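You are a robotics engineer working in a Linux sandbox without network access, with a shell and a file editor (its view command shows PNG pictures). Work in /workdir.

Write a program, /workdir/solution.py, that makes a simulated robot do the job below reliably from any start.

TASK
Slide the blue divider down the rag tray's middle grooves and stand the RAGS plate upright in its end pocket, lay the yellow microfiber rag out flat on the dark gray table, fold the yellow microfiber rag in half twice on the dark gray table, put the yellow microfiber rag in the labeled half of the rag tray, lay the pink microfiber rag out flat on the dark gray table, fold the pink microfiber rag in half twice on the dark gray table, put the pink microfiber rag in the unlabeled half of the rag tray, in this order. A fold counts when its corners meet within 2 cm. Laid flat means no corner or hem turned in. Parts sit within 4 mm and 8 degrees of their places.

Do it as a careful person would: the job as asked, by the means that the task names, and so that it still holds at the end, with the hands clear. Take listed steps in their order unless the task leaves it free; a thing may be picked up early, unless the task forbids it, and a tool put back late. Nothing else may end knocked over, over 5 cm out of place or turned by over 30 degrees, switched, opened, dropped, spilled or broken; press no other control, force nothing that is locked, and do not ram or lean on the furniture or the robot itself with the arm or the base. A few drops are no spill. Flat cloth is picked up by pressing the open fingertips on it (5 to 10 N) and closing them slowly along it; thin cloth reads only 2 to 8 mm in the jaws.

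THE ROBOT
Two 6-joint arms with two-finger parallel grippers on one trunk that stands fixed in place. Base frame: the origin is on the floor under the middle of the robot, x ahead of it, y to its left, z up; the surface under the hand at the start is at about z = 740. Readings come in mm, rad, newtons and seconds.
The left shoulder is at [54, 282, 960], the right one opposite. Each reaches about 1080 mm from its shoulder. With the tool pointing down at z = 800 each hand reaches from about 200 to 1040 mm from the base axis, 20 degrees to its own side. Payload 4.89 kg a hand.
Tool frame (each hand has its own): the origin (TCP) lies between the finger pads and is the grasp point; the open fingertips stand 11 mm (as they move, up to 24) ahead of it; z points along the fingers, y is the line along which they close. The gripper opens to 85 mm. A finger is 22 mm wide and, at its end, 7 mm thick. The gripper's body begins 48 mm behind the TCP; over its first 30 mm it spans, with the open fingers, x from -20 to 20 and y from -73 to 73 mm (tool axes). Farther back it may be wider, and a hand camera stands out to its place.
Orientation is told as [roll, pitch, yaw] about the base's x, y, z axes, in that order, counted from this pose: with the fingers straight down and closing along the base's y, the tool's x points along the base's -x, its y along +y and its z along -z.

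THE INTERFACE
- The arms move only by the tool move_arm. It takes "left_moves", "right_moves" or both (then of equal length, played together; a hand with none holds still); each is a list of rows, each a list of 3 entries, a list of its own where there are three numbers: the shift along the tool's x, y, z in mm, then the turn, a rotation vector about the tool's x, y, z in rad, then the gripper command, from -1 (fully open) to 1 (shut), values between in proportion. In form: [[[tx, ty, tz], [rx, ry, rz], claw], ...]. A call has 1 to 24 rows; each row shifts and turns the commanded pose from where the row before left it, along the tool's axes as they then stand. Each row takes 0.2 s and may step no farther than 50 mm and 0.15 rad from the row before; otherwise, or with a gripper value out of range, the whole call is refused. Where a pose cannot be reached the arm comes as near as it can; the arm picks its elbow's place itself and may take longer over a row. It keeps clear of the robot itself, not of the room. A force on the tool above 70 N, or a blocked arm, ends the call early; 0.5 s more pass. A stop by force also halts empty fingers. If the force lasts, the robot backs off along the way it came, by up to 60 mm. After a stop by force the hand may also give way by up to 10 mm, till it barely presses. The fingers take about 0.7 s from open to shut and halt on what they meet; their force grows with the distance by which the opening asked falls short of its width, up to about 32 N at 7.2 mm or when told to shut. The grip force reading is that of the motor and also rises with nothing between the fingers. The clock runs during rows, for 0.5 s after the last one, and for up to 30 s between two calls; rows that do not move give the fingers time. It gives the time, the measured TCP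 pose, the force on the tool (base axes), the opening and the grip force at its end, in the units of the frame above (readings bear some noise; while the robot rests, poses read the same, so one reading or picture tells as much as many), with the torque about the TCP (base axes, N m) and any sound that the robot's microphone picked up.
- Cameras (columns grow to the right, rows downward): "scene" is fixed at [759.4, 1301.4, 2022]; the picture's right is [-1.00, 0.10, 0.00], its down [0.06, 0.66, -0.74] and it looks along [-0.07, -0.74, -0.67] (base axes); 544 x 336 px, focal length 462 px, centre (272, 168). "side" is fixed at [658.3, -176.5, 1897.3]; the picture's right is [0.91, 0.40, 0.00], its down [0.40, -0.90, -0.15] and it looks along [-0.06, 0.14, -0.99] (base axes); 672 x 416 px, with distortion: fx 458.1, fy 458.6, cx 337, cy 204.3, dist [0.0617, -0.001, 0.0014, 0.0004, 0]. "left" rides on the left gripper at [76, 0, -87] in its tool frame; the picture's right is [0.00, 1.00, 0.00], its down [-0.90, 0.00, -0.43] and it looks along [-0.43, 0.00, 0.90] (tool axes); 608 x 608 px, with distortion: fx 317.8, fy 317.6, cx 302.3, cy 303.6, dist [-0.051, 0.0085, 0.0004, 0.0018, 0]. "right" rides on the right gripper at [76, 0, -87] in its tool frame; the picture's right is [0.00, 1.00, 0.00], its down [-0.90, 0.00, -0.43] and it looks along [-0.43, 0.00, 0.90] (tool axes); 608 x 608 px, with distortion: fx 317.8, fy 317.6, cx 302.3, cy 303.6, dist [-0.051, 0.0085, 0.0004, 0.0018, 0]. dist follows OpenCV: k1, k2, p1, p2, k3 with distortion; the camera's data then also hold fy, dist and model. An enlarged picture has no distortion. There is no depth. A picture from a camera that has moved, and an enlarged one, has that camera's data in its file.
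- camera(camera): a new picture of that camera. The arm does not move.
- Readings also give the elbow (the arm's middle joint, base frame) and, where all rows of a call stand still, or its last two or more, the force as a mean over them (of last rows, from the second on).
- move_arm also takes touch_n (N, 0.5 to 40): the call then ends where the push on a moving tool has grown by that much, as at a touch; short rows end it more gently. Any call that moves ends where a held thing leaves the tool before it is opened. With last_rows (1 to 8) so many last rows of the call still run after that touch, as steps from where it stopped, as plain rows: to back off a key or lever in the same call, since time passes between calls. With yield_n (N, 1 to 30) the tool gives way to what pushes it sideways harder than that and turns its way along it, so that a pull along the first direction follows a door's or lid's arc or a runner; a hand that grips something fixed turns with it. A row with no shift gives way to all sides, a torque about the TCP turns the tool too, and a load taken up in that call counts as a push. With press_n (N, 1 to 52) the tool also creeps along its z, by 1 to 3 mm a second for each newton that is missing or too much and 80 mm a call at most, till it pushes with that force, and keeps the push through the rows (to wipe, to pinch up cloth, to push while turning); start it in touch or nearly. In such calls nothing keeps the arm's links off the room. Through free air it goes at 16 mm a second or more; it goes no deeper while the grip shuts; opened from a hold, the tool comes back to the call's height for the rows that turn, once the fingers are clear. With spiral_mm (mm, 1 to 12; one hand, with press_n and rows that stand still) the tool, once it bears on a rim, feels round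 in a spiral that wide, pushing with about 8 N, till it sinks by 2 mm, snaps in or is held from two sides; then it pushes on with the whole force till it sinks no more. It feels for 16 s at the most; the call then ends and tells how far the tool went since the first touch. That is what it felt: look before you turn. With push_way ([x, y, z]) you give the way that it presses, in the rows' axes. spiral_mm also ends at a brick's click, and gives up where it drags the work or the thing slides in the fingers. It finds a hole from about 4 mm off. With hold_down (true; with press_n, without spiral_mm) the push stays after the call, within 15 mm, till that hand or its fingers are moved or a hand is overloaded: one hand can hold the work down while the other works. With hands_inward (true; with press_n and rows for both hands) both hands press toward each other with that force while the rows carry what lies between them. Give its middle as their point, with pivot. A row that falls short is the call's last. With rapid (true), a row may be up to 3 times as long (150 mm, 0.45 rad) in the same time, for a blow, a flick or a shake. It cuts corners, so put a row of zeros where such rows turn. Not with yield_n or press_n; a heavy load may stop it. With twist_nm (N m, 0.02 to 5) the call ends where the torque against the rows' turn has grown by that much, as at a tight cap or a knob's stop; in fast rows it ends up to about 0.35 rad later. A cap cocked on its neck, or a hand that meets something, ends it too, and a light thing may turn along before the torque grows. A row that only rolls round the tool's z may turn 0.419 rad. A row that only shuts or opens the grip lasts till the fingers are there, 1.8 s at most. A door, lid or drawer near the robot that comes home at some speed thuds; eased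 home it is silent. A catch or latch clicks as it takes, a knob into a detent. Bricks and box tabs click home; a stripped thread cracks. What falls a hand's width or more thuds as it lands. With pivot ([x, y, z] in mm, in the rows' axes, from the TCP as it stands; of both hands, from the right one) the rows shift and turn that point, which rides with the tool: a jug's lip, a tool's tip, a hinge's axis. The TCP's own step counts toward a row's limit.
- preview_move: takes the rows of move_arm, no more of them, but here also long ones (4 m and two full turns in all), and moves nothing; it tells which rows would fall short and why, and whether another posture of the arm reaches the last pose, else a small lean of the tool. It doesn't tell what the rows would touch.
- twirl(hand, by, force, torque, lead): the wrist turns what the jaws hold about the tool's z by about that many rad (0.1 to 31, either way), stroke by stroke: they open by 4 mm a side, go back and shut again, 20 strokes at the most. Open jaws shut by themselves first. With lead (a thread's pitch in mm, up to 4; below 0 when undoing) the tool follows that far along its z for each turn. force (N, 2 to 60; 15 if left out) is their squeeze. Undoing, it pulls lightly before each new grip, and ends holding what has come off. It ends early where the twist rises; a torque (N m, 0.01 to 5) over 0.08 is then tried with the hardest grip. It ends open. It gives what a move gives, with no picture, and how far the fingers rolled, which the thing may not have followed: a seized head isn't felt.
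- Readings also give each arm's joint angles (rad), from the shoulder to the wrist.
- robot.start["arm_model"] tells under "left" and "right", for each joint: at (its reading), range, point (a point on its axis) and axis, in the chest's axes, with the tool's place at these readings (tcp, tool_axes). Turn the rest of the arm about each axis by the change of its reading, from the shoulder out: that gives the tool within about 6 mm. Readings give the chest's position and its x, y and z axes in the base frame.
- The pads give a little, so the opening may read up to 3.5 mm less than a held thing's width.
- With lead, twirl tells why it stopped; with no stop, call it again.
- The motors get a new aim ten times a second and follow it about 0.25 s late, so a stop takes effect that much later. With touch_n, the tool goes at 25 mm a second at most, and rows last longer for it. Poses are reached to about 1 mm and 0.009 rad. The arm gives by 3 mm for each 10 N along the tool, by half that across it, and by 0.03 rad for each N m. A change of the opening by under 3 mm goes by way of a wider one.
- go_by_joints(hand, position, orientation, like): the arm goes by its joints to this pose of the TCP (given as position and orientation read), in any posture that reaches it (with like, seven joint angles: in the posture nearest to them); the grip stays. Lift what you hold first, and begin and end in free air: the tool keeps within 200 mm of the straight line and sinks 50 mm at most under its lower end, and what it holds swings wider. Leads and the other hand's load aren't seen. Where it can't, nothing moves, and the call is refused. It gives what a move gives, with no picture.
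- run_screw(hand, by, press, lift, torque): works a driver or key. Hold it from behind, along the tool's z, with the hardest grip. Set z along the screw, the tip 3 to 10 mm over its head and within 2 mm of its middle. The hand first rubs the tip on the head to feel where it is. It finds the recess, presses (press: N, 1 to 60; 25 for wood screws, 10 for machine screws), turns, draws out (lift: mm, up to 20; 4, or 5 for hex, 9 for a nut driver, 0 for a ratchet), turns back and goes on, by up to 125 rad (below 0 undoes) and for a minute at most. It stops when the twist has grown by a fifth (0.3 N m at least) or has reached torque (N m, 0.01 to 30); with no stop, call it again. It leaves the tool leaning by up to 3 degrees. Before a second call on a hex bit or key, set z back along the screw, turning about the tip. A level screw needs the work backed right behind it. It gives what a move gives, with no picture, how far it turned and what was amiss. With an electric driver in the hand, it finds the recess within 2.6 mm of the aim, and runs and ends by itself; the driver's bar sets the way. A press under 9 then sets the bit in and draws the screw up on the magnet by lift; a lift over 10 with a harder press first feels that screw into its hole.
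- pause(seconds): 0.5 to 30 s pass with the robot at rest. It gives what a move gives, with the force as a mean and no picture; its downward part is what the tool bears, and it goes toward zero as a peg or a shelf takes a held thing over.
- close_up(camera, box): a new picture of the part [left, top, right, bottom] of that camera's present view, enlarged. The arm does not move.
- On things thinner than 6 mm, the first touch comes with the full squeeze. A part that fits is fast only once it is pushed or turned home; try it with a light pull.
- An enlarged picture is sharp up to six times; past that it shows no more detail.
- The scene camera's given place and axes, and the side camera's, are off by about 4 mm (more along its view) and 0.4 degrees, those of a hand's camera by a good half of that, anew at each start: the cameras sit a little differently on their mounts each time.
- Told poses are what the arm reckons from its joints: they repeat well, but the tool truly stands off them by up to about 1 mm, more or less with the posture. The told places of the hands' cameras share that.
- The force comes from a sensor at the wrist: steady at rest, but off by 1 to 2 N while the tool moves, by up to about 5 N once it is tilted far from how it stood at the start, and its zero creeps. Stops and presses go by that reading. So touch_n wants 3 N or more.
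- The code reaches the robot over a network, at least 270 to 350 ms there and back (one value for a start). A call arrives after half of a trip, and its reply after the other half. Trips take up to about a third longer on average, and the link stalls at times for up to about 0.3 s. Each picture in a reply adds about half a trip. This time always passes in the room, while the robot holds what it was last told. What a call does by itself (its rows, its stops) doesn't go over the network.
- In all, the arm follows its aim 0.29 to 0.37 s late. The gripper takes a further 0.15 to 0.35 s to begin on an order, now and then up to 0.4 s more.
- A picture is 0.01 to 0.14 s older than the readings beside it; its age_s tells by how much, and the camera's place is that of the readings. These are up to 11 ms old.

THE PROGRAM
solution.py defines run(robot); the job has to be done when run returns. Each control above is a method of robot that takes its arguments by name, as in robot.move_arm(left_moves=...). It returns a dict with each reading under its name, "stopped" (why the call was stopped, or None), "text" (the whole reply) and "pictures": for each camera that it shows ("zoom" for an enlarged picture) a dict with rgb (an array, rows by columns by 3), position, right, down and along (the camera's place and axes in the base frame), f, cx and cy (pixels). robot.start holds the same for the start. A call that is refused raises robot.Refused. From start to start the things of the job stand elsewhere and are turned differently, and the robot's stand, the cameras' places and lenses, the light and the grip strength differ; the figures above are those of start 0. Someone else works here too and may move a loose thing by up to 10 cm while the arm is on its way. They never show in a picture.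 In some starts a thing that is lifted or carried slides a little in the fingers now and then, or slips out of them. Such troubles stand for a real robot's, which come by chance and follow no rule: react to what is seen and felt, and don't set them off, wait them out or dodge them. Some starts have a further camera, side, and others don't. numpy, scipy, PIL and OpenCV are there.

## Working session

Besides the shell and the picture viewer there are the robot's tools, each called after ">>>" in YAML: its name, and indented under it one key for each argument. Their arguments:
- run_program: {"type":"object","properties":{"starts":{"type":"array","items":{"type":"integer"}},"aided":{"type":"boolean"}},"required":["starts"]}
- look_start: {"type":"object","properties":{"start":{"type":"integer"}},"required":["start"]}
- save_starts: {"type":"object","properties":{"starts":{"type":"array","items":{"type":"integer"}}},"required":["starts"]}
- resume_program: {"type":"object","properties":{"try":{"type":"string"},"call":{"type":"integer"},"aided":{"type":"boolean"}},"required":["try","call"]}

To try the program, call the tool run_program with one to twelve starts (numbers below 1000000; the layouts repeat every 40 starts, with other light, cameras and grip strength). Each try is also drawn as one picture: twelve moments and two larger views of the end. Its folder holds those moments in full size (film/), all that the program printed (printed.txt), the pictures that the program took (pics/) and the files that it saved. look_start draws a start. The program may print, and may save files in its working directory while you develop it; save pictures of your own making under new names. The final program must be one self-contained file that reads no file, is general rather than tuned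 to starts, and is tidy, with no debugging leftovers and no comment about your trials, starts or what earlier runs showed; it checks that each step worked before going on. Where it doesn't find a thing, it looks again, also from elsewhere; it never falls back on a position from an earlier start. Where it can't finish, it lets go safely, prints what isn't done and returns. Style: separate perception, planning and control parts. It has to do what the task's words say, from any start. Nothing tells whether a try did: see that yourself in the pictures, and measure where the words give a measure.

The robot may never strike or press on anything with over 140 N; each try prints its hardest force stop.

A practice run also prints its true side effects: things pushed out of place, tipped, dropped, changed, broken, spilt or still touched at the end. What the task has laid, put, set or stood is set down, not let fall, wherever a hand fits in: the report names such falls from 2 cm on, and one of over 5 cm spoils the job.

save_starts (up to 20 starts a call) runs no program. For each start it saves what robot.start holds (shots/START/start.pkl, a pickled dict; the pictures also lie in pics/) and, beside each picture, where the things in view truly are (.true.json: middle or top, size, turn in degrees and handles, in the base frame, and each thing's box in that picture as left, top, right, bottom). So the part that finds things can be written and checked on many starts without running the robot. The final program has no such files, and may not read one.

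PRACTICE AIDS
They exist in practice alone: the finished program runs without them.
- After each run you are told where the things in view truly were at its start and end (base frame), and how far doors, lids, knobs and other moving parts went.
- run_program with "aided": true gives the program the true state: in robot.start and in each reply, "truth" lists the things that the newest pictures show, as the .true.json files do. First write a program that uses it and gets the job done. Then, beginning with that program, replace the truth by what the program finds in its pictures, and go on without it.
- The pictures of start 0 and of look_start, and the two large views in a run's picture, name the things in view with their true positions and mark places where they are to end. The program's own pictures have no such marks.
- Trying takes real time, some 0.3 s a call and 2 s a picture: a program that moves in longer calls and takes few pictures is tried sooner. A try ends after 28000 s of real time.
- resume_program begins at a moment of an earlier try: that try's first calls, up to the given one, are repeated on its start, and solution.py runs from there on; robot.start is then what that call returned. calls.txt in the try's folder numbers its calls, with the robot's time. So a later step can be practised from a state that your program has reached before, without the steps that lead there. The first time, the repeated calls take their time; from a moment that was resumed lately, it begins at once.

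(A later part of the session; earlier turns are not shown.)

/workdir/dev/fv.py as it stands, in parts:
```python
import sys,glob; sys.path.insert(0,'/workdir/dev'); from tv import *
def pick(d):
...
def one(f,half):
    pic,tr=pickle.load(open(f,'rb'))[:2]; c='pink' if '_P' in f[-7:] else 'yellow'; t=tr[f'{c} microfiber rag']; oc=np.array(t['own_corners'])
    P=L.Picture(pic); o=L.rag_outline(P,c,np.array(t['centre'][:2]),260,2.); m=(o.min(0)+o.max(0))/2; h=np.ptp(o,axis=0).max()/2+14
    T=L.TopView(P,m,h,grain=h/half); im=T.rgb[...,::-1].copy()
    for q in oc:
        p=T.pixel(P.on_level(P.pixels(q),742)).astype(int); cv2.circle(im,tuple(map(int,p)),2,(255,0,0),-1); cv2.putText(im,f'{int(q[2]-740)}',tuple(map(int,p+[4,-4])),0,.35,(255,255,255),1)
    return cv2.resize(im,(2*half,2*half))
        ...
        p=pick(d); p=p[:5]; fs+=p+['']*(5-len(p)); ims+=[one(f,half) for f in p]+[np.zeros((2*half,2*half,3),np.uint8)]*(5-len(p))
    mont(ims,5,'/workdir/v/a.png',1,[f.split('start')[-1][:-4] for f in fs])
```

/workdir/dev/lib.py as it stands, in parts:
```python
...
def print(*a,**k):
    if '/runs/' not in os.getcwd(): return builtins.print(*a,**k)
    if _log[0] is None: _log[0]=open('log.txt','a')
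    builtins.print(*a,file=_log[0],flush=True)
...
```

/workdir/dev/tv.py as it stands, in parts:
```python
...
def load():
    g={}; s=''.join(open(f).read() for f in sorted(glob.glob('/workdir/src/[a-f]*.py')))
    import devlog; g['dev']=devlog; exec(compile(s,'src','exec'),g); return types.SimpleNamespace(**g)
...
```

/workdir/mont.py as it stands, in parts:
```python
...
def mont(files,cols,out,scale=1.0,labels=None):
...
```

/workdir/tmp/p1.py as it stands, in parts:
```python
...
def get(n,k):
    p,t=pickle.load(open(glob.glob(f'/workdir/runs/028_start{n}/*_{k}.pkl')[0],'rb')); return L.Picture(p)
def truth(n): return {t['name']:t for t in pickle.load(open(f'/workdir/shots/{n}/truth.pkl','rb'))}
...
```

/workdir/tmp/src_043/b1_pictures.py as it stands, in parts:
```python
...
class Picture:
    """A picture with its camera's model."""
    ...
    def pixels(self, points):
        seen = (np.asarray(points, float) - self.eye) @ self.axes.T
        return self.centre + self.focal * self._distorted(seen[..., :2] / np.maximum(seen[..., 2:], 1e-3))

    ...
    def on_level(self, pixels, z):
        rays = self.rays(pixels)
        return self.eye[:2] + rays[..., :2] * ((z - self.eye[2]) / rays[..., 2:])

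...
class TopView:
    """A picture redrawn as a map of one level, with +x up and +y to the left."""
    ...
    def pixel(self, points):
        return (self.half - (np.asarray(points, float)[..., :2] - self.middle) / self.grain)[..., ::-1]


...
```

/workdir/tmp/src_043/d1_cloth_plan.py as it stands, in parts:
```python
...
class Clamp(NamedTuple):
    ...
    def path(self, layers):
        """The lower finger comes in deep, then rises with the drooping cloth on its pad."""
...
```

```bash
cd /workdir; for s in 2 9 45 18 124; do echo == $s; grep -E "^TOP|^flat\?|^draw|brush" runs/043_start$s/log.txt | cut -c1-150 | sed 's/sides.*//' | head -32; done
```

```text
== 2
TOP 2 01_holder
TOP 2 02_park_P 0.24 806 [[784,451,741],[821,342,741],[956,310,745],[775,317,741]] 
TOP 2 03_layflat_Y 0.3 802 [[536,416,741],[493,324,741],[516,176,741],[589,387,742]] 
flat? [166.3 181.2  93.7 277.1] [35.9 21.3  3.9 11.7] 0.299 0.53
draw 2.76 298 [ 71.3 206.2] 86 86 -2.81 False False 0
TOP 2 04_layflat_Y 0.35 790 [[702,216,746],[646,152,741],[610,155,741],[644,-66,741]] 
flat? [184.4 298.9  62.9 236.5] [34.3 40.7  9.7  5. ] 0.339 0.83
draw 2.76 273 [  33.5 -215.5] 72 72 -0.15 False True 0
TOP 2 05_layflat_Y 0.82 776 [[752,-75,745],[657,116,741],[457,178,741],[459,-120,742]] 
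flat? [298.  189.9 277.3 309.1] [ 8.8  1.6  3.7 13.5] 0.804 0.95
draw 3.35 295 [   2.6 -293.1] 9 9 -0.01 True True 0
TOP 2 06_layflat_Y 1.0 752 [[430,-121,741],[433,168,752],[726,176,741],[727,-117,741]] 
flat? [291.3 291.6 293.8 288.4] [2.2 2.  1.2 4.9] 0.981 1.0
TOP 2 07_toedge_Y 1.0 752 [[385,-120,729],[385,167,752],[678,175,741],[678,-118,741]] 
TOP 2 08_hang_Y 0.13 1087 [[462,-119,1083],[461,166,1087],[482,181,792],[491,-111,785]] 
TOP 2 09_free_Y 0.56 843 [[508,-118,841],[511,166,843],[410,177,741],[409,-120,741]] 
TOP 2 10_free_Y 0.56 843 [[508,-118,841],[511,166,843],[410,177,741],[409,-120,741]] 
TOP 2 11_fold_Y 0.53 751 [[403,-118,742],[407,168,751],[407,176,741],[406,-119,741]] 
TOP 2 12_toedge_Y 0.52 751 [[710,-62,742],[421,-57,751],[413,-57,741],[711,-60,741]] 
TOP 2 13_toedge_Y 0.52 749 [[672,-62,742],[382,-55,748],[381,-57,726],[674,-59,741]] 
TOP 2 14_hang_Y 0.05 1089 [[466,-54,793],[464,-52,1089],[463,-54,1088],[456,-51,791]] 
TOP 2 15_free_Y 0.27 850 [[422,-58,741],[514,-50,850],[513,-51,849],[421,-54,743]] 
TOP 2 16_free_Y 0.27 850 [[422,-58,741],[514,-50,850],[513,-51,849],[421,-54,743]] 
TOP 2 17_fold_Y 0.25 768 [[421,-58,741],[413,-45,758],[410,-50,744],[420,-54,743]] 
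TOP 2 18_toedge_Y 0.26 767 [[609,41,741],[606,27,758],[611,28,744],[607,38,743]] 
TOP 2 19_toedge_Y 0.27 764 [[582,48,741],[573,34,758],[580,34,744],[579,45,743]] 
TOP 2 20_tray_Y 0.26 768 [[735,-419,745],[748,-428,767],[760,-432,746],[757,-422,745]] 
== 9
TOP 9 01_holder
TOP 9 02_park_P 0.26 813 [[785,298,741],[743,197,741],[828,130,741],[640,183,743]] 
TOP 9 03_layflat_Y 0.33 797 [[520,374,741],[487,282,741],[580,147,741],[563,379,742]] 
flat? [180.7 212.5  73.3 266.3] [27.4 29.5  6.6  3.6] 0.32 0.66
draw 3.03 299 [-18.6 229. ] 87 87 3.06 False False 0
TOP 9 04_layflat_Y 0.32 793 [[557,45,741],[638,84,741],[578,273,741],[548,48,744]] 
flat? [145.4 262.5 144.6 188.5] [19.2 34.7 19.7  8.4] 0.325 0.77
draw 3.18 252 [ -29.3 -221.7] 50 50 0.13 False True 0
TOP 9 05_layflat_Y 0.67 777 [[604,29,741],[591,168,741],[402,296,741],[397,0,742]] 
flat? [265.6 194.9 232.4 314.5] [11.2  8.6 15.5 16. ] 0.683 0.82
draw 3.33 295 [  -5.5 -292.9] 11 11 0.02 True True 0
TOP 9 06_layflat_Y 0.99 760 [[379,-5,742],[389,279,760],[673,293,741],[676,2,741]] 
flat? [296.9 292.3 293.8 289.4] [ 2.3  0.8  2.7 10.6] 0.991 1.0
[140.3 #66] brush:1623 n=6 l [412, 254, 824] F[1.1, -0.1, 0.9] w0.0 r [480, -431, 1000] F[-0.7, 0.6, 0.0] w85.1
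[143.6 #67] brush:1624 n=12 l [367, 299, 824] F[1.0, -0.1, 0.5] w0.0
TOP 9 07_layflat_Y 1.0 756 [[379,-5,742],[384,285,756],[673,293,741],[676,2,741]] 
flat? [297.2 292.2 292.9 289. ] [3.  0.9 3.  4.8] 0.991 1.0
TOP 9 08_toedge_Y 0.99 754 [[332,-4,736],[333,283,754],[626,294,741],[629,3,741]] 
TOP 9 09_hang_Y 0.1 1085 [[413,0,1085],[421,280,1084],[415,292,787],[425,0,787]] 
TOP 9 10_free_Y 0.56 842 [[463,-2,841],[471,280,842],[360,290,741],[360,-4,741]] 
TOP 9 11_free_Y 0.56 842 [[463,-2,841],[471,280,842],[360,290,741],[360,-4,741]] 
TOP 9 12_fold_Y 0.5 756 [[359,-5,743],[362,283,756],[360,290,741],[360,-5,741]] 
TOP 9 13_toedge_Y 0.5 756 [[663,-10,743],[373,-2,756],[365,-4,741],[662,-10,741]] 
TOP 9 14_toedge_Y 0.51 753 [[625,-11,743],[334,-1,753],[332,-5,729],[624,-11,741]] 
TOP 9 15_hang_Y 0.04 1084 [[422,-9,785],[412,7,1067],[410,-4,1083],[398,-9,787]] 
TOP 9 16_free_Y 0.29 842 [[358,-6,741],[463,8,825],[461,-2,842],[361,-4,743]] 
TOP 9 17_free_Y 0.29 842 [[358,-6,741],[463,8,825],[461,-3,841],[361,-4,743]] 
TOP 9 18_fold_Y 0.26 756 [[358,-6,741],[375,8,756],[356,-4,744],[360,-5,743]] 
TOP 9 19_toedge_Y 0.26 757 [[565,100,741],[543,104,756],[565,99,744],[563,101,743]] 
TOP 9 20_toedge_Y 0.27 758 [[540,110,741],[510,114,756],[538,109,744],[537,110,743]] 
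TOP 9 21_toedge_Y 0.26 758 [[531,105,741],[502,110,756],[529,104,744],[529,105,743]] 
TOP 9 22_tray_Y 0.27 774 [[724,-524,745],[709,-509,768],[739,-495,764],[741,-506,757]] 
== 45
TOP 45 01_holder
TOP 45 02_park_P 0.3 811 [[846,201,741],[790,142,741],[868,11,754],[722,134,741]] 
TOP 45 03_away_Y 0.29 792 [[546,241,741],[463,176,763],[439,50,743],[585,208,742]] 
TOP 45 04_layflat_P 0.33 802 [[938,201,741],[896,145,741],[976,12,747],[783,124,741]] 
flat? [200.9 239.  200.9 239. ] [61.5 12.3 22.2 81.3] 0.333 0.63
draw 2.23 282 [ 209.8 -109.4] 58 58 -1.09 False False 0
TOP 45 05_layflat_P 0.35 790 [[747,163,749],[705,101,741],[612,-74,745],[613,160,741]] 
flat? [291.7 138.2 155.8 206.4] [24.8 23.1 43.8 12.4] 0.355 0.56
draw 2.4 281 [  11.7 -243.7] 51 51 -0.05 False True 0
TOP 45 06_layflat_P 0.7 773 [[744,164,742],[656,39,741],[450,-85,741],[466,194,741]] 
flat? [216.6 223.8 317.  305.9] [ 7.9 38.6 13.5 21.1] 0.711 0.74
draw 2.48 278 [   0.6 -277.1] 5 5 -0.0 True True 0
TOP 45 07_layflat_P 1.0 752 [[428,223,741],[414,-69,741],[709,-90,741],[714,195,752]] 
flat? [295.  296.2 296.  292.1] [4.6 0.7 6.1 0.5] 1.007 1.0
TOP 45 08_toedge_P 0.98 754 [[421,167,741],[416,-124,741],[711,-133,741],[695,152,752]] 
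TOP 45 09_toedge_P 0.99 752 [[394,169,740],[390,-121,724],[674,-145,741],[679,140,752]] 
TOP 45 10_toedge_P 0.97 752 [[385,167,726],[393,-123,722],[672,-134,741],[664,151,752]] 
TOP 45 11_hang_P 0.11 1084 [[460,163,1084],[461,-122,1063],[490,-139,802],[489,143,799]] 
TOP 45 12_free_P 0.56 841 [[513,165,841],[517,-122,820],[429,-147,741],[408,148,741]] 
TOP 45 13_free_P 0.56 841 [[513,165,841],[517,-122,820],[429,-147,741],[408,148,741]] 
TOP 45 14_fold_P 0.52 753 [[406,148,743],[427,-141,744],[425,-146,741],[407,149,741]] 
TOP 45 15_toedge_P 0.51 754 [[407,-44,742],[699,-72,744],[703,-75,741],[407,-42,741]] 
TOP 45 16_toedge_P 0.51 753 [[380,-47,731],[668,-75,744],[672,-79,741],[388,-42,725]] 
TOP 45 17_hang_P 0.05 1082 [[464,-47,1082],[479,-65,786],[465,-62,783],[461,-37,1067]] 
TOP 45 18_free_P 0.29 843 [[513,-47,843],[415,-77,742],[414,-76,747],[510,-37,828]] 
TOP 45 19_free_P 0.29 843 [[513,-47,843],[415,-77,742],[414,-76,747],[511,-37,828]] 
TOP 45 20_fold_P 0.26 757 [[408,-71,756],[415,-77,742],[414,-76,744],[414,-62,744]] 
TOP 45 21_toedge_P 0.26 758 [[612,47,756],[612,53,743],[612,53,744],[600,44,744]] 
TOP 45 22_toedge_P 0.27 757 [[574,46,756],[575,53,743],[574,52,745],[563,43,744]] 
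TOP 45 23_tray_P 0.24 786 [[674,-283,745],[641,-282,746],[647,-285,746],[642,-297,747]] 
== 18
TOP 18 01_holder
TOP 18 02_park_P 0.29 807 [[890,448,741],[831,389,741],[873,247,783],[758,386,741]] 
TOP 18 03_layflat_Y 0.31 798 [[577,474,751],[552,379,743],[597,249,741],[646,467,741]] 
flat? [156.4 115.4 165.6 291.6] [35.6 14.5  5.8 31. ] 0.304 0.49
draw 1.71 280 [  65.3 -217.9] 35 35 -0.29 False True 0
TOP 18 04_layflat_Y 0.45 790 [[586,478,741],[475,411,766],[490,232,741],[669,441,744]] 
flat? [133.1 194.5 225.6 317.6] [ 8.3 33.7  7.6 51.2] 0.441 0.69
draw 1.83 299 [  -6.3 -269.2] 23 23 0.02 False True 0
TOP 18 05_layflat_Y 0.46 788 [[582,490,741],[462,424,767],[483,228,741],[672,433,744]] 
flat? [ 81.3 234.  251.2 320.7] [11.8 11.3 25.9 35.1] 0.462 0.74
draw 3.21 296 [189.4 202.6] 37 37 -2.39 False False 0
TOP 18 06_layflat_Y 0.45 790 [[747,426,741],[635,543,769],[556,403,741],[670,251,744]] 
flat? [281.6 167.7 146.  246.3] [36.6 44.6  5.   2.9] 0.446 0.64
draw 2.5 209 [ 113.3 -152.7] 28 10 -0.64 False True 0
TOP 18 07_layflat_Y 0.71 778 [[683,299,741],[715,528,743],[475,512,741],[483,234,744]] 
flat? [262.4 226.3 240.2 288.6] [18.3 23.5  4.5  0.5] 0.715 0.79
draw 3.39 281 [   4.  -277.7] 10 10 -0.01 True True 0
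TOP 18 08_layflat_Y 0.99 747 [[483,239,741],[497,533,741],[790,518,745],[777,227,741]] 
flat? [296.5 292.6 293.  292.9] [4.6 0.9 0.7 3.3] 1.001 1.0
TOP 18 09_toedge_Y 0.96 756 [[467,-70,741],[474,224,741],[751,228,744],[763,-61,741]] 
TOP 18 10_toedge_Y 0.99 746 [[436,-68,728],[445,224,740],[739,212,745],[727,-78,741]] 
TOP 18 11_toedge_Y 0.98 746 [[437,-71,726],[433,222,727],[722,225,744],[725,-68,741]] 
TOP 18 12_hang_Y 0.12 1092 [[512,-70,1085],[511,215,1092],[505,229,796],[523,-63,787]] 
TOP 18 13_free_Y 0.57 846 [[566,-71,841],[562,215,846],[466,230,741],[460,-66,745]] 
TOP 18 14_free_Y 0.57 846 [[566,-71,841],[562,215,846],[466,230,741],[460,-66,745]] 
TOP 18 15_fold_Y 0.51 750 [[462,-67,743],[458,222,743],[460,228,741],[458,-67,741]] 
TOP 18 16_toedge_Y 0.52 752 [[763,-53,742],[470,-63,743],[464,-60,741],[760,-58,741]] 
TOP 18 17_toedge_Y 0.51 751 [[729,-55,742],[436,-64,740],[432,-62,734],[726,-60,741]] 
TOP 18 18_hang_Y 0.05 1085 [[511,-54,783],[512,-63,1079],[511,-61,1081],[507,-58,786]] 
TOP 18 19_free_Y 0.27 844 [[460,-55,741],[557,-62,837],[556,-60,839],[462,-53,743]] 
TOP 18 20_free_Y 0.27 844 [[460,-55,741],[557,-62,837],[556,-60,839],[462,-53,743]] 
TOP 18 21_fold_Y 0.26 760 [[458,-54,741],[457,-55,746],[455,-53,744],[459,-53,743]] 
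== 124
TOP 124 01_holder
TOP 124 02_park_P 0.29 807 [[866,374,741],[850,279,741],[960,200,741],[782,244,741]] 
TOP 124 03_away_Y 0.33 799 [[563,397,741],[544,294,741],[637,156,741],[626,370,743]] 
TOP 124 04_layflat_P 0.36 794 [[945,362,741],[927,270,741],[1028,186,741],[806,228,741]] 
flat? [133.2 112.6 264.4 238.5] [15.9  0.8  1.2 37.5] 0.358 0.44
draw 1.84 298 [239.2 -46.9] 67 67 -1.38 False False 0
TOP 124 05_layflat_P 0.47 777 [[750,409,741],[821,295,741],[673,80,741],[629,319,752]] 
flat? [268.8 153.2 226.3 186.3] [19.8  8.  12.  20. ] 0.451 0.64
draw 1.94 281 [  43.3 -237.9] 53 53 -0.18 False True 0
TOP 124 06_layflat_P 0.8 764 [[743,402,741],[748,210,741],[499,70,741],[489,347,741]] 
flat? [289.3 220.  250.  304.6] [18.2  0.3  1.9  5.7] 0.788 0.68
draw 2.62 257 [-249.3  -36.2] 5 3 1.43 False False 0
TOP 124 07_layflat_P 0.54 772 [[594,358,741],[756,282,741],[672,7,741],[570,158,768]] 
flat? [231.1 290.5 231.1 290.5] [105.8   4.8   8.7  16.6] 0.54 0.68
draw 2.02 206 [ -31.1 -199.4] 8 8 0.15 False True 0
TOP 124 08_layflat_P 0.76 769 [[475,333,741],[676,309,741],[731,26,741],[477,91,752]] 
flat? [260.1 310.9 234.2 242.7] [15.9 26.3  0.8  9.7] 0.747 0.75
draw 2.54 252 [  -1.1 -242.1] 13 4 0.0 False True 0
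TOP 124 09_layflat_P 0.82 766 [[473,357,741],[671,316,741],[732,37,741],[474,72,751]] 
flat? [277.5 297.6 231.9 270. ] [ 0.8 17.9  0.4  7.5] 0.807 0.78
draw 2.74 283 [  -5.4 -281.4] 4 4 0.02 True True 0
TOP 124 10_layflat_P 0.98 749 [[787,351,741],[495,351,743],[491,57,741],[785,67,741]] 
flat? [291.3 285.9 288.8 293. ] [3.9 4.8 0.5 2.3] 0.971 0.97
TOP 124 11_toedge_P 0.96 749 [[723,358,741],[430,349,736],[434,58,733],[726,71,741]] 
TOP 124 12_hang_P 0.13 1095 [[536,360,800],[512,334,1095],[511,64,1089],[558,80,798]] 
TOP 124 13_free_P 0.56 851 [[474,365,741],[560,333,851],[561,63,845],[461,74,747]] 
TOP 124 14_free_P 0.56 851 [[474,365,741],[560,333,851],[561,63,846],[461,74,747]] 
TOP 124 15_fold_P 0.51 756 [[457,364,741],[458,359,743],[453,80,745],[464,73,747]] 
TOP 124 16_toedge_P 0.51 756 [[460,66,741],[462,68,743],[746,48,744],[754,58,747]] 
TOP 124 17_toedge_P 0.5 755 [[435,65,730],[430,68,736],[715,45,744],[723,55,747]] 
TOP 124 18_hang_P 0.05 1084 [[513,66,1081],[514,70,1084],[531,50,791],[501,59,789]] 
TOP 124 19_free_P 0.29 844 [[559,67,842],[560,71,844],[469,49,741],[469,53,743]] 
```

```bash
cd /workdir; cat > tmp/cv.py <<'E'
import sys,glob; sys.path.insert(0,'/workdir/dev'); from tv import *
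ims=[];names=[]
for a in sys.argv[1:]:
    f=glob.glob(f'/workdir/runs/{a}*.pkl')[0]
    pic,tr=pickle.load(open(f,'rb'))[:2]; c='pink' if '_P' in f[-7:] else 'yellow'; oc=np.array(tr[f'{c} microfiber rag']['own_corners']); q=oc[oc[:,2].argmax()]
    P=L.Picture(pic); T=L.TopView(P,q,45,grain=.3); im=T.rgb[...,::-1].copy(); im=cv2.convertScaleAbs(im,alpha=1.25)
    for q in oc:
        p=T.pixel(P.on_level(P.pixels(q),742)).astype(int); cv2.circle(im,tuple(map(int,p)),2,(255,0,0),-1); cv2.putText(im,f'{int(q[2]-740)}',tuple(map(int,p+[4,-4])),0,.35,(255,255,255),1)
    ims.append(im); names.append(a.split('start')[-1])
mont(ims,4,'/workdir/v/a.png',1,names)
E
python3 tmp/cv.py 043_start9/{06,07,12,18} 043_start2/{06,11,17} 043_start45/{07,20} 043_start139/07 043_start98/09 043_start48/15 2>&1 | tail -3; grep -h "^folded" runs/043*/log.txt | cut -c1-80; grep -h "^nearer" runs/0[34]*/log.txt | sort | uniq -c | sort -rn | head -20
```

```text
folded [148.6 301.1 149.2 296.6] [1.7 1.8 0.8 4.7]
folded [151.8 152.2 152.  149.2] [2.2 0.8 1.2 0.1]
folded [148.9 296.6 141.6 290.9] [3.9 6.8 1.1 0.9]
folded [150.4 147.  151.3 149. ] [4.9 0.6 1.3 1.1]
folded [145.8 294.7 147.8 291.1] [4.8 1.  1.4 2.2]
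folded [147.5 148.9 149.3 145.5] [1.6 1.7 1.8 1.5]
folded [147.3 297.4 147.4 294.1] [2.3 1.3 0.4 3. ]
folded [151.8 147.5 150.1 151.8] [7.4 0.9 1.3 0.5]
folded [149.4 299.3 145.2 296.8] [1.7 1.5 2.6 2.1]
folded [152.5 149.1 152.1 151. ] [4.6 0.6 1.1 1.9]
folded [144.8 295.6 147.3 291.4] [0.5 2.6 1.4 3.1]
folded [153.4 148.2 141.3 146.9] [7.4 0.8 1.1 0.8]
folded [148.7 300.5 147.5 296.1] [0.5 3.5 1.6 0.6]
folded [149.1 149.9 152.4 147.5] [2.4 0.4 1.2 3.5]
folded [152.  303.1 148.8 299. ] [2.6 1.4 0.5 2.5]
folded [153.5 152.  153.8 151.6] [1.7 0.4 1.2 0.8]
folded [147.4 296.3 148.1 291.3] [2.  0.9 0.3 0.5]
folded [148.2 147.9 146.2 146.3] [0.7 1.5 1.6 0.1]
folded [146.9 297.6 147.2 295.9] [1.5 1.1 1.2 4.2]
folded [150.5 149.7 150.5 150.7] [3.9 1.3 1.1 1.8]
folded [147.  298.3 147.3 294.9] [2.  1.9 1.4 1.8]
folded [149.  148.3 152.5 150. ] [3.9 0.6 1.1 1.2]
folded [149.9 300.1 147.9 297.1] [0.1 2.8 0.6 1.6]
folded [154.2 150.2 151.  151.2] [4.4 0.7 1.2 0.4]
     60 nearer None None
      3 nearer [-88.5  16.3] None
      2 nearer None [-44.9 -22. ]
      2 nearer None [-19.6  -3.7]
      1 nearer [-29.5   5.5] None
      1 nearer None [-17.3 -10. ]
      1 nearer None [-16.9 -10.8]
```

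View /workdir/v/a.png

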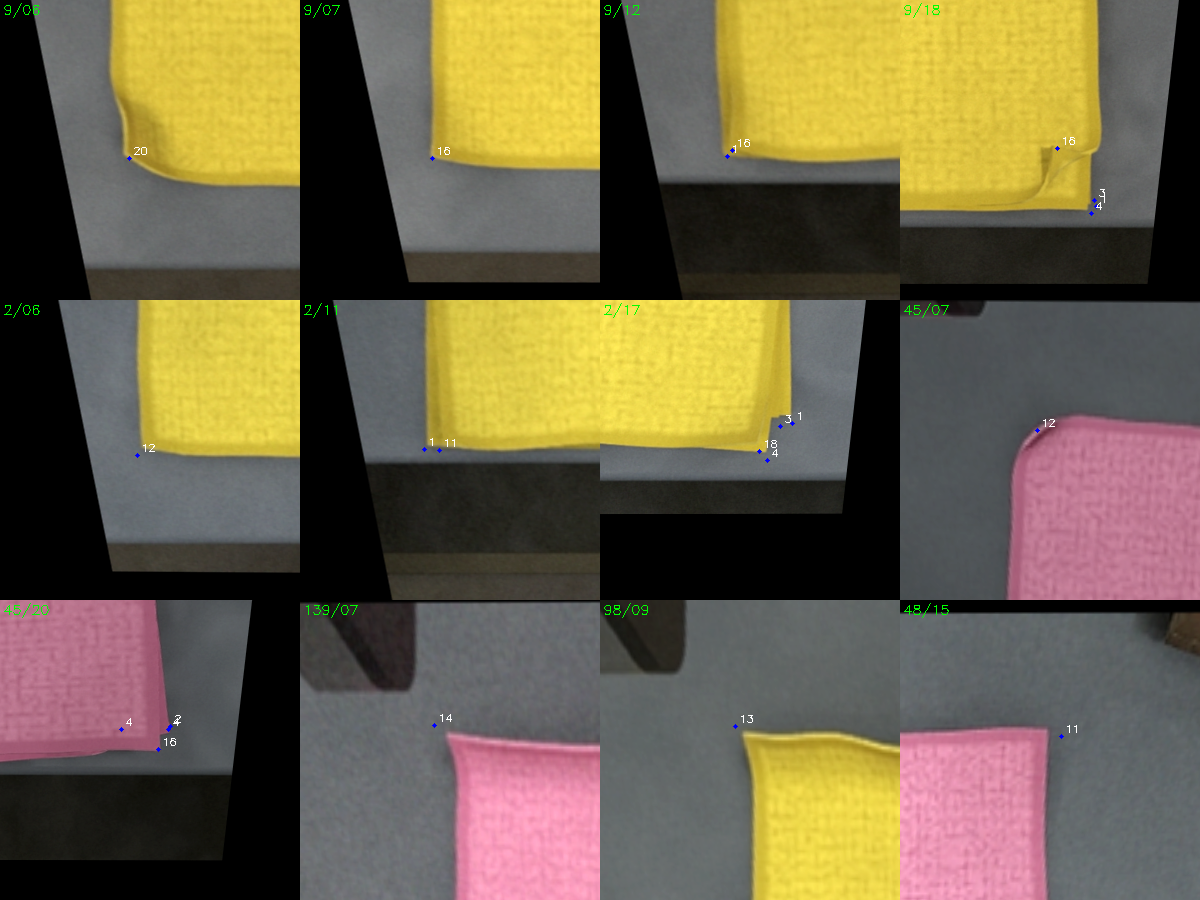

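```bash
cd /workdir; cat tmp/ed.py; cat tmp/p3.py tmp/q2.py | head -70; python3 - <<'E'
import pickle,numpy as np
for n in range(20):
    T={t['name']:t for t in pickle.load(open(f'/workdir/shots/{n}/truth.pkl','rb'))}
    tab=np.array(T['dark gray table']['top'][:2])-[300,0]
    f=lambda k:(np.array(T[k]['centre'][:2])-[tab[0],0]).astype(int).tolist()
    print(n,tab.astype(int),'Y',f('yellow microfiber rag'),T['yellow microfiber rag'].get('size'),'P',f('pink microfiber rag'),T['pink microfiber rag'].get('size'),'H',f('tray divider'),'T',f('rag tray'))
E
```

```text
def sub(f,a,b):
    s=open(f).read(); assert a in s,(f,a); open(f,'w').write(s.replace(a,b,1))
def between(f,a,b,new):
    s=open(f).read(); i=s.index(a); j=s.index(b,i) if b else len(s); open(f,'w').write(s[:i]+new+s[j:])
from p1 import *
def scene(n):
    T=truth(n); tab=np.array(T['dark gray table']['top']); table=L.Table(tab[0]-300,tab[1]+615)
    lab,unl=(np.array(T[k+' half of the rag tray']['top'][:2]) for k in('labeled','unlabeled'))
    a=np.radians(T['rag tray']['yaw']+90); a=a if L.direction(a)@(lab-unl)>0 else a+np.pi
    tray=L.Block(np.array(T['rag tray']['centre'][:2])-4.5*L.direction(a),a,L.TRAY_SIZE)
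    dv,pl=(np.array(T[k]['centre'][:2]) for k in('tray divider','label plate')); a=np.radians(T['tray divider']['yaw']); a=a if L.across(L.direction(a))@(pl-dv)>0 else a+np.pi
    return table,tray,L.Block((dv+pl)/2,a,L.HOLDER_SIZE)
if __name__=='__main__':
  for n in range(20):
    table,tray,holder=scene(n); out=[]
    for p in (L.DIVIDER,L.PLATE):
      try:
        a=L.reach_shift(L.grip_pose(p,p.seated(tray)).raised(50),tray,[holder],table)
        if a is not None: L.shift_path(tray,tray.shifted(a)); tray=tray.shifted(a)
        b=L.reach_shift(L.grip_pose(p,p.standing(holder)).raised(30),holder,[tray],table)
        if b is not None: path=L.shift_path(holder,holder.shifted(b)); holder=holder.shifted(b); out.append(path[0].lean)
        out+=[a,b,np.round(L.plan_flips(p,p.standing(holder),p.seated(tray)))]
      except L.Trouble as e: out.append(str(e))
    print(n,table.front,tray.middle.round(),round(np.degrees(L.wrap(tray.angle))),holder.middle.round(),round(np.degrees(L.wrap(holder.angle))),round(L.gap_between(tray.outline,holder.outline)),*out)
from p3 import *
import time
for n in range(20):
    table,tray,holder=scene(n); t=time.time(); blocks=[tray,holder,table.wall]
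    try:
        spot,fy=L.work_places(table,blocks)
        out=[]
        for layers in (1,2):
            y=fy[layers]; grips={h:(np.array([table.front+3,y+L.SIDE[h]*(147/layers-27)]),25) for h in L.HANDS}
            c=L.plan_clamps(grips,blocks,lambda h,c:L.fold_paths(c,table.front,layers)); out+=[c and [np.round(k[3:],2).tolist() for k in c.values()]]
        print(n,table.front,int(spot[1]),[int(v) for v in fy.values()],*out,round(time.time()-t,1))
    except L.Trouble as e: print(n,e)
0 [400  -5] Y [156, 321] None P [407, 263] None H [438, 7] T [217, -273]
1 [ 400 -105] Y [133, 157] None P [357, 266] None H [477, -129] T [353, -412]
2 [400  -5] Y [139, 327] None P [435, 343] None H [469, -21] T [315, -385]
3 [500 -55] Y [117, 240] None P [347, 234] None H [408, -7] T [266, -413]
4 [450  -5] Y [139, 303] None P [391, 272] None H [400, -38] T [296, -334]
5 [ 400 -155] Y [105, 171] None P [388, 116] None H [421, -219] T [177, -434]
6 [550 -55] Y [175, 274] None P [373, 236] None H [300, -96] T [242, -442]
7 [350  45] Y [184, 355] None P [389, 392] None H [413, -8] T [320, -326]
8 [500 -55] Y [186, 245] None P [426, 251] None H [329, -33] T [269, -401]
9 [350 -55] Y [179, 298] None P [396, 198] None H [388, -119] T [319, -468]
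10 [ 550 -105] Y [154, 215] None P [377, 273] None H [407, -251] T [173, -376]
11 [350 -55] Y [110, 293] None P [366, 227] None H [389, -38] T [267, -420]
12 [400  45] Y [115, 381] None P [310, 380] None H [455, 38] T [288, -290]
13 [ 500 -105] Y [141, 159] None P [368, 230] None H [386, -134] T [253, -483]
14 [ 400 -105] Y [107, 207] None P [316, 258] None H [376, -115] T [317, -494]
15 [450  -5] Y [122, 375] None P [303, 342] None H [435, -17] T [235, -339]
16 [ 450 -105] Y [152, 165] None P [373, 214] None H [463, -196] T [214, -301]
17 [ 500 -155] Y [121, 168] None P [367, 219] None H [367, -131] T [333, -533]
18 [450  45] Y [138, 399] None P [374, 365] None H [381, 73] T [225, -332]
19 [400 -55] Y [141, 208] None P [402, 241] None H [396, 2] T [277, -337]
```

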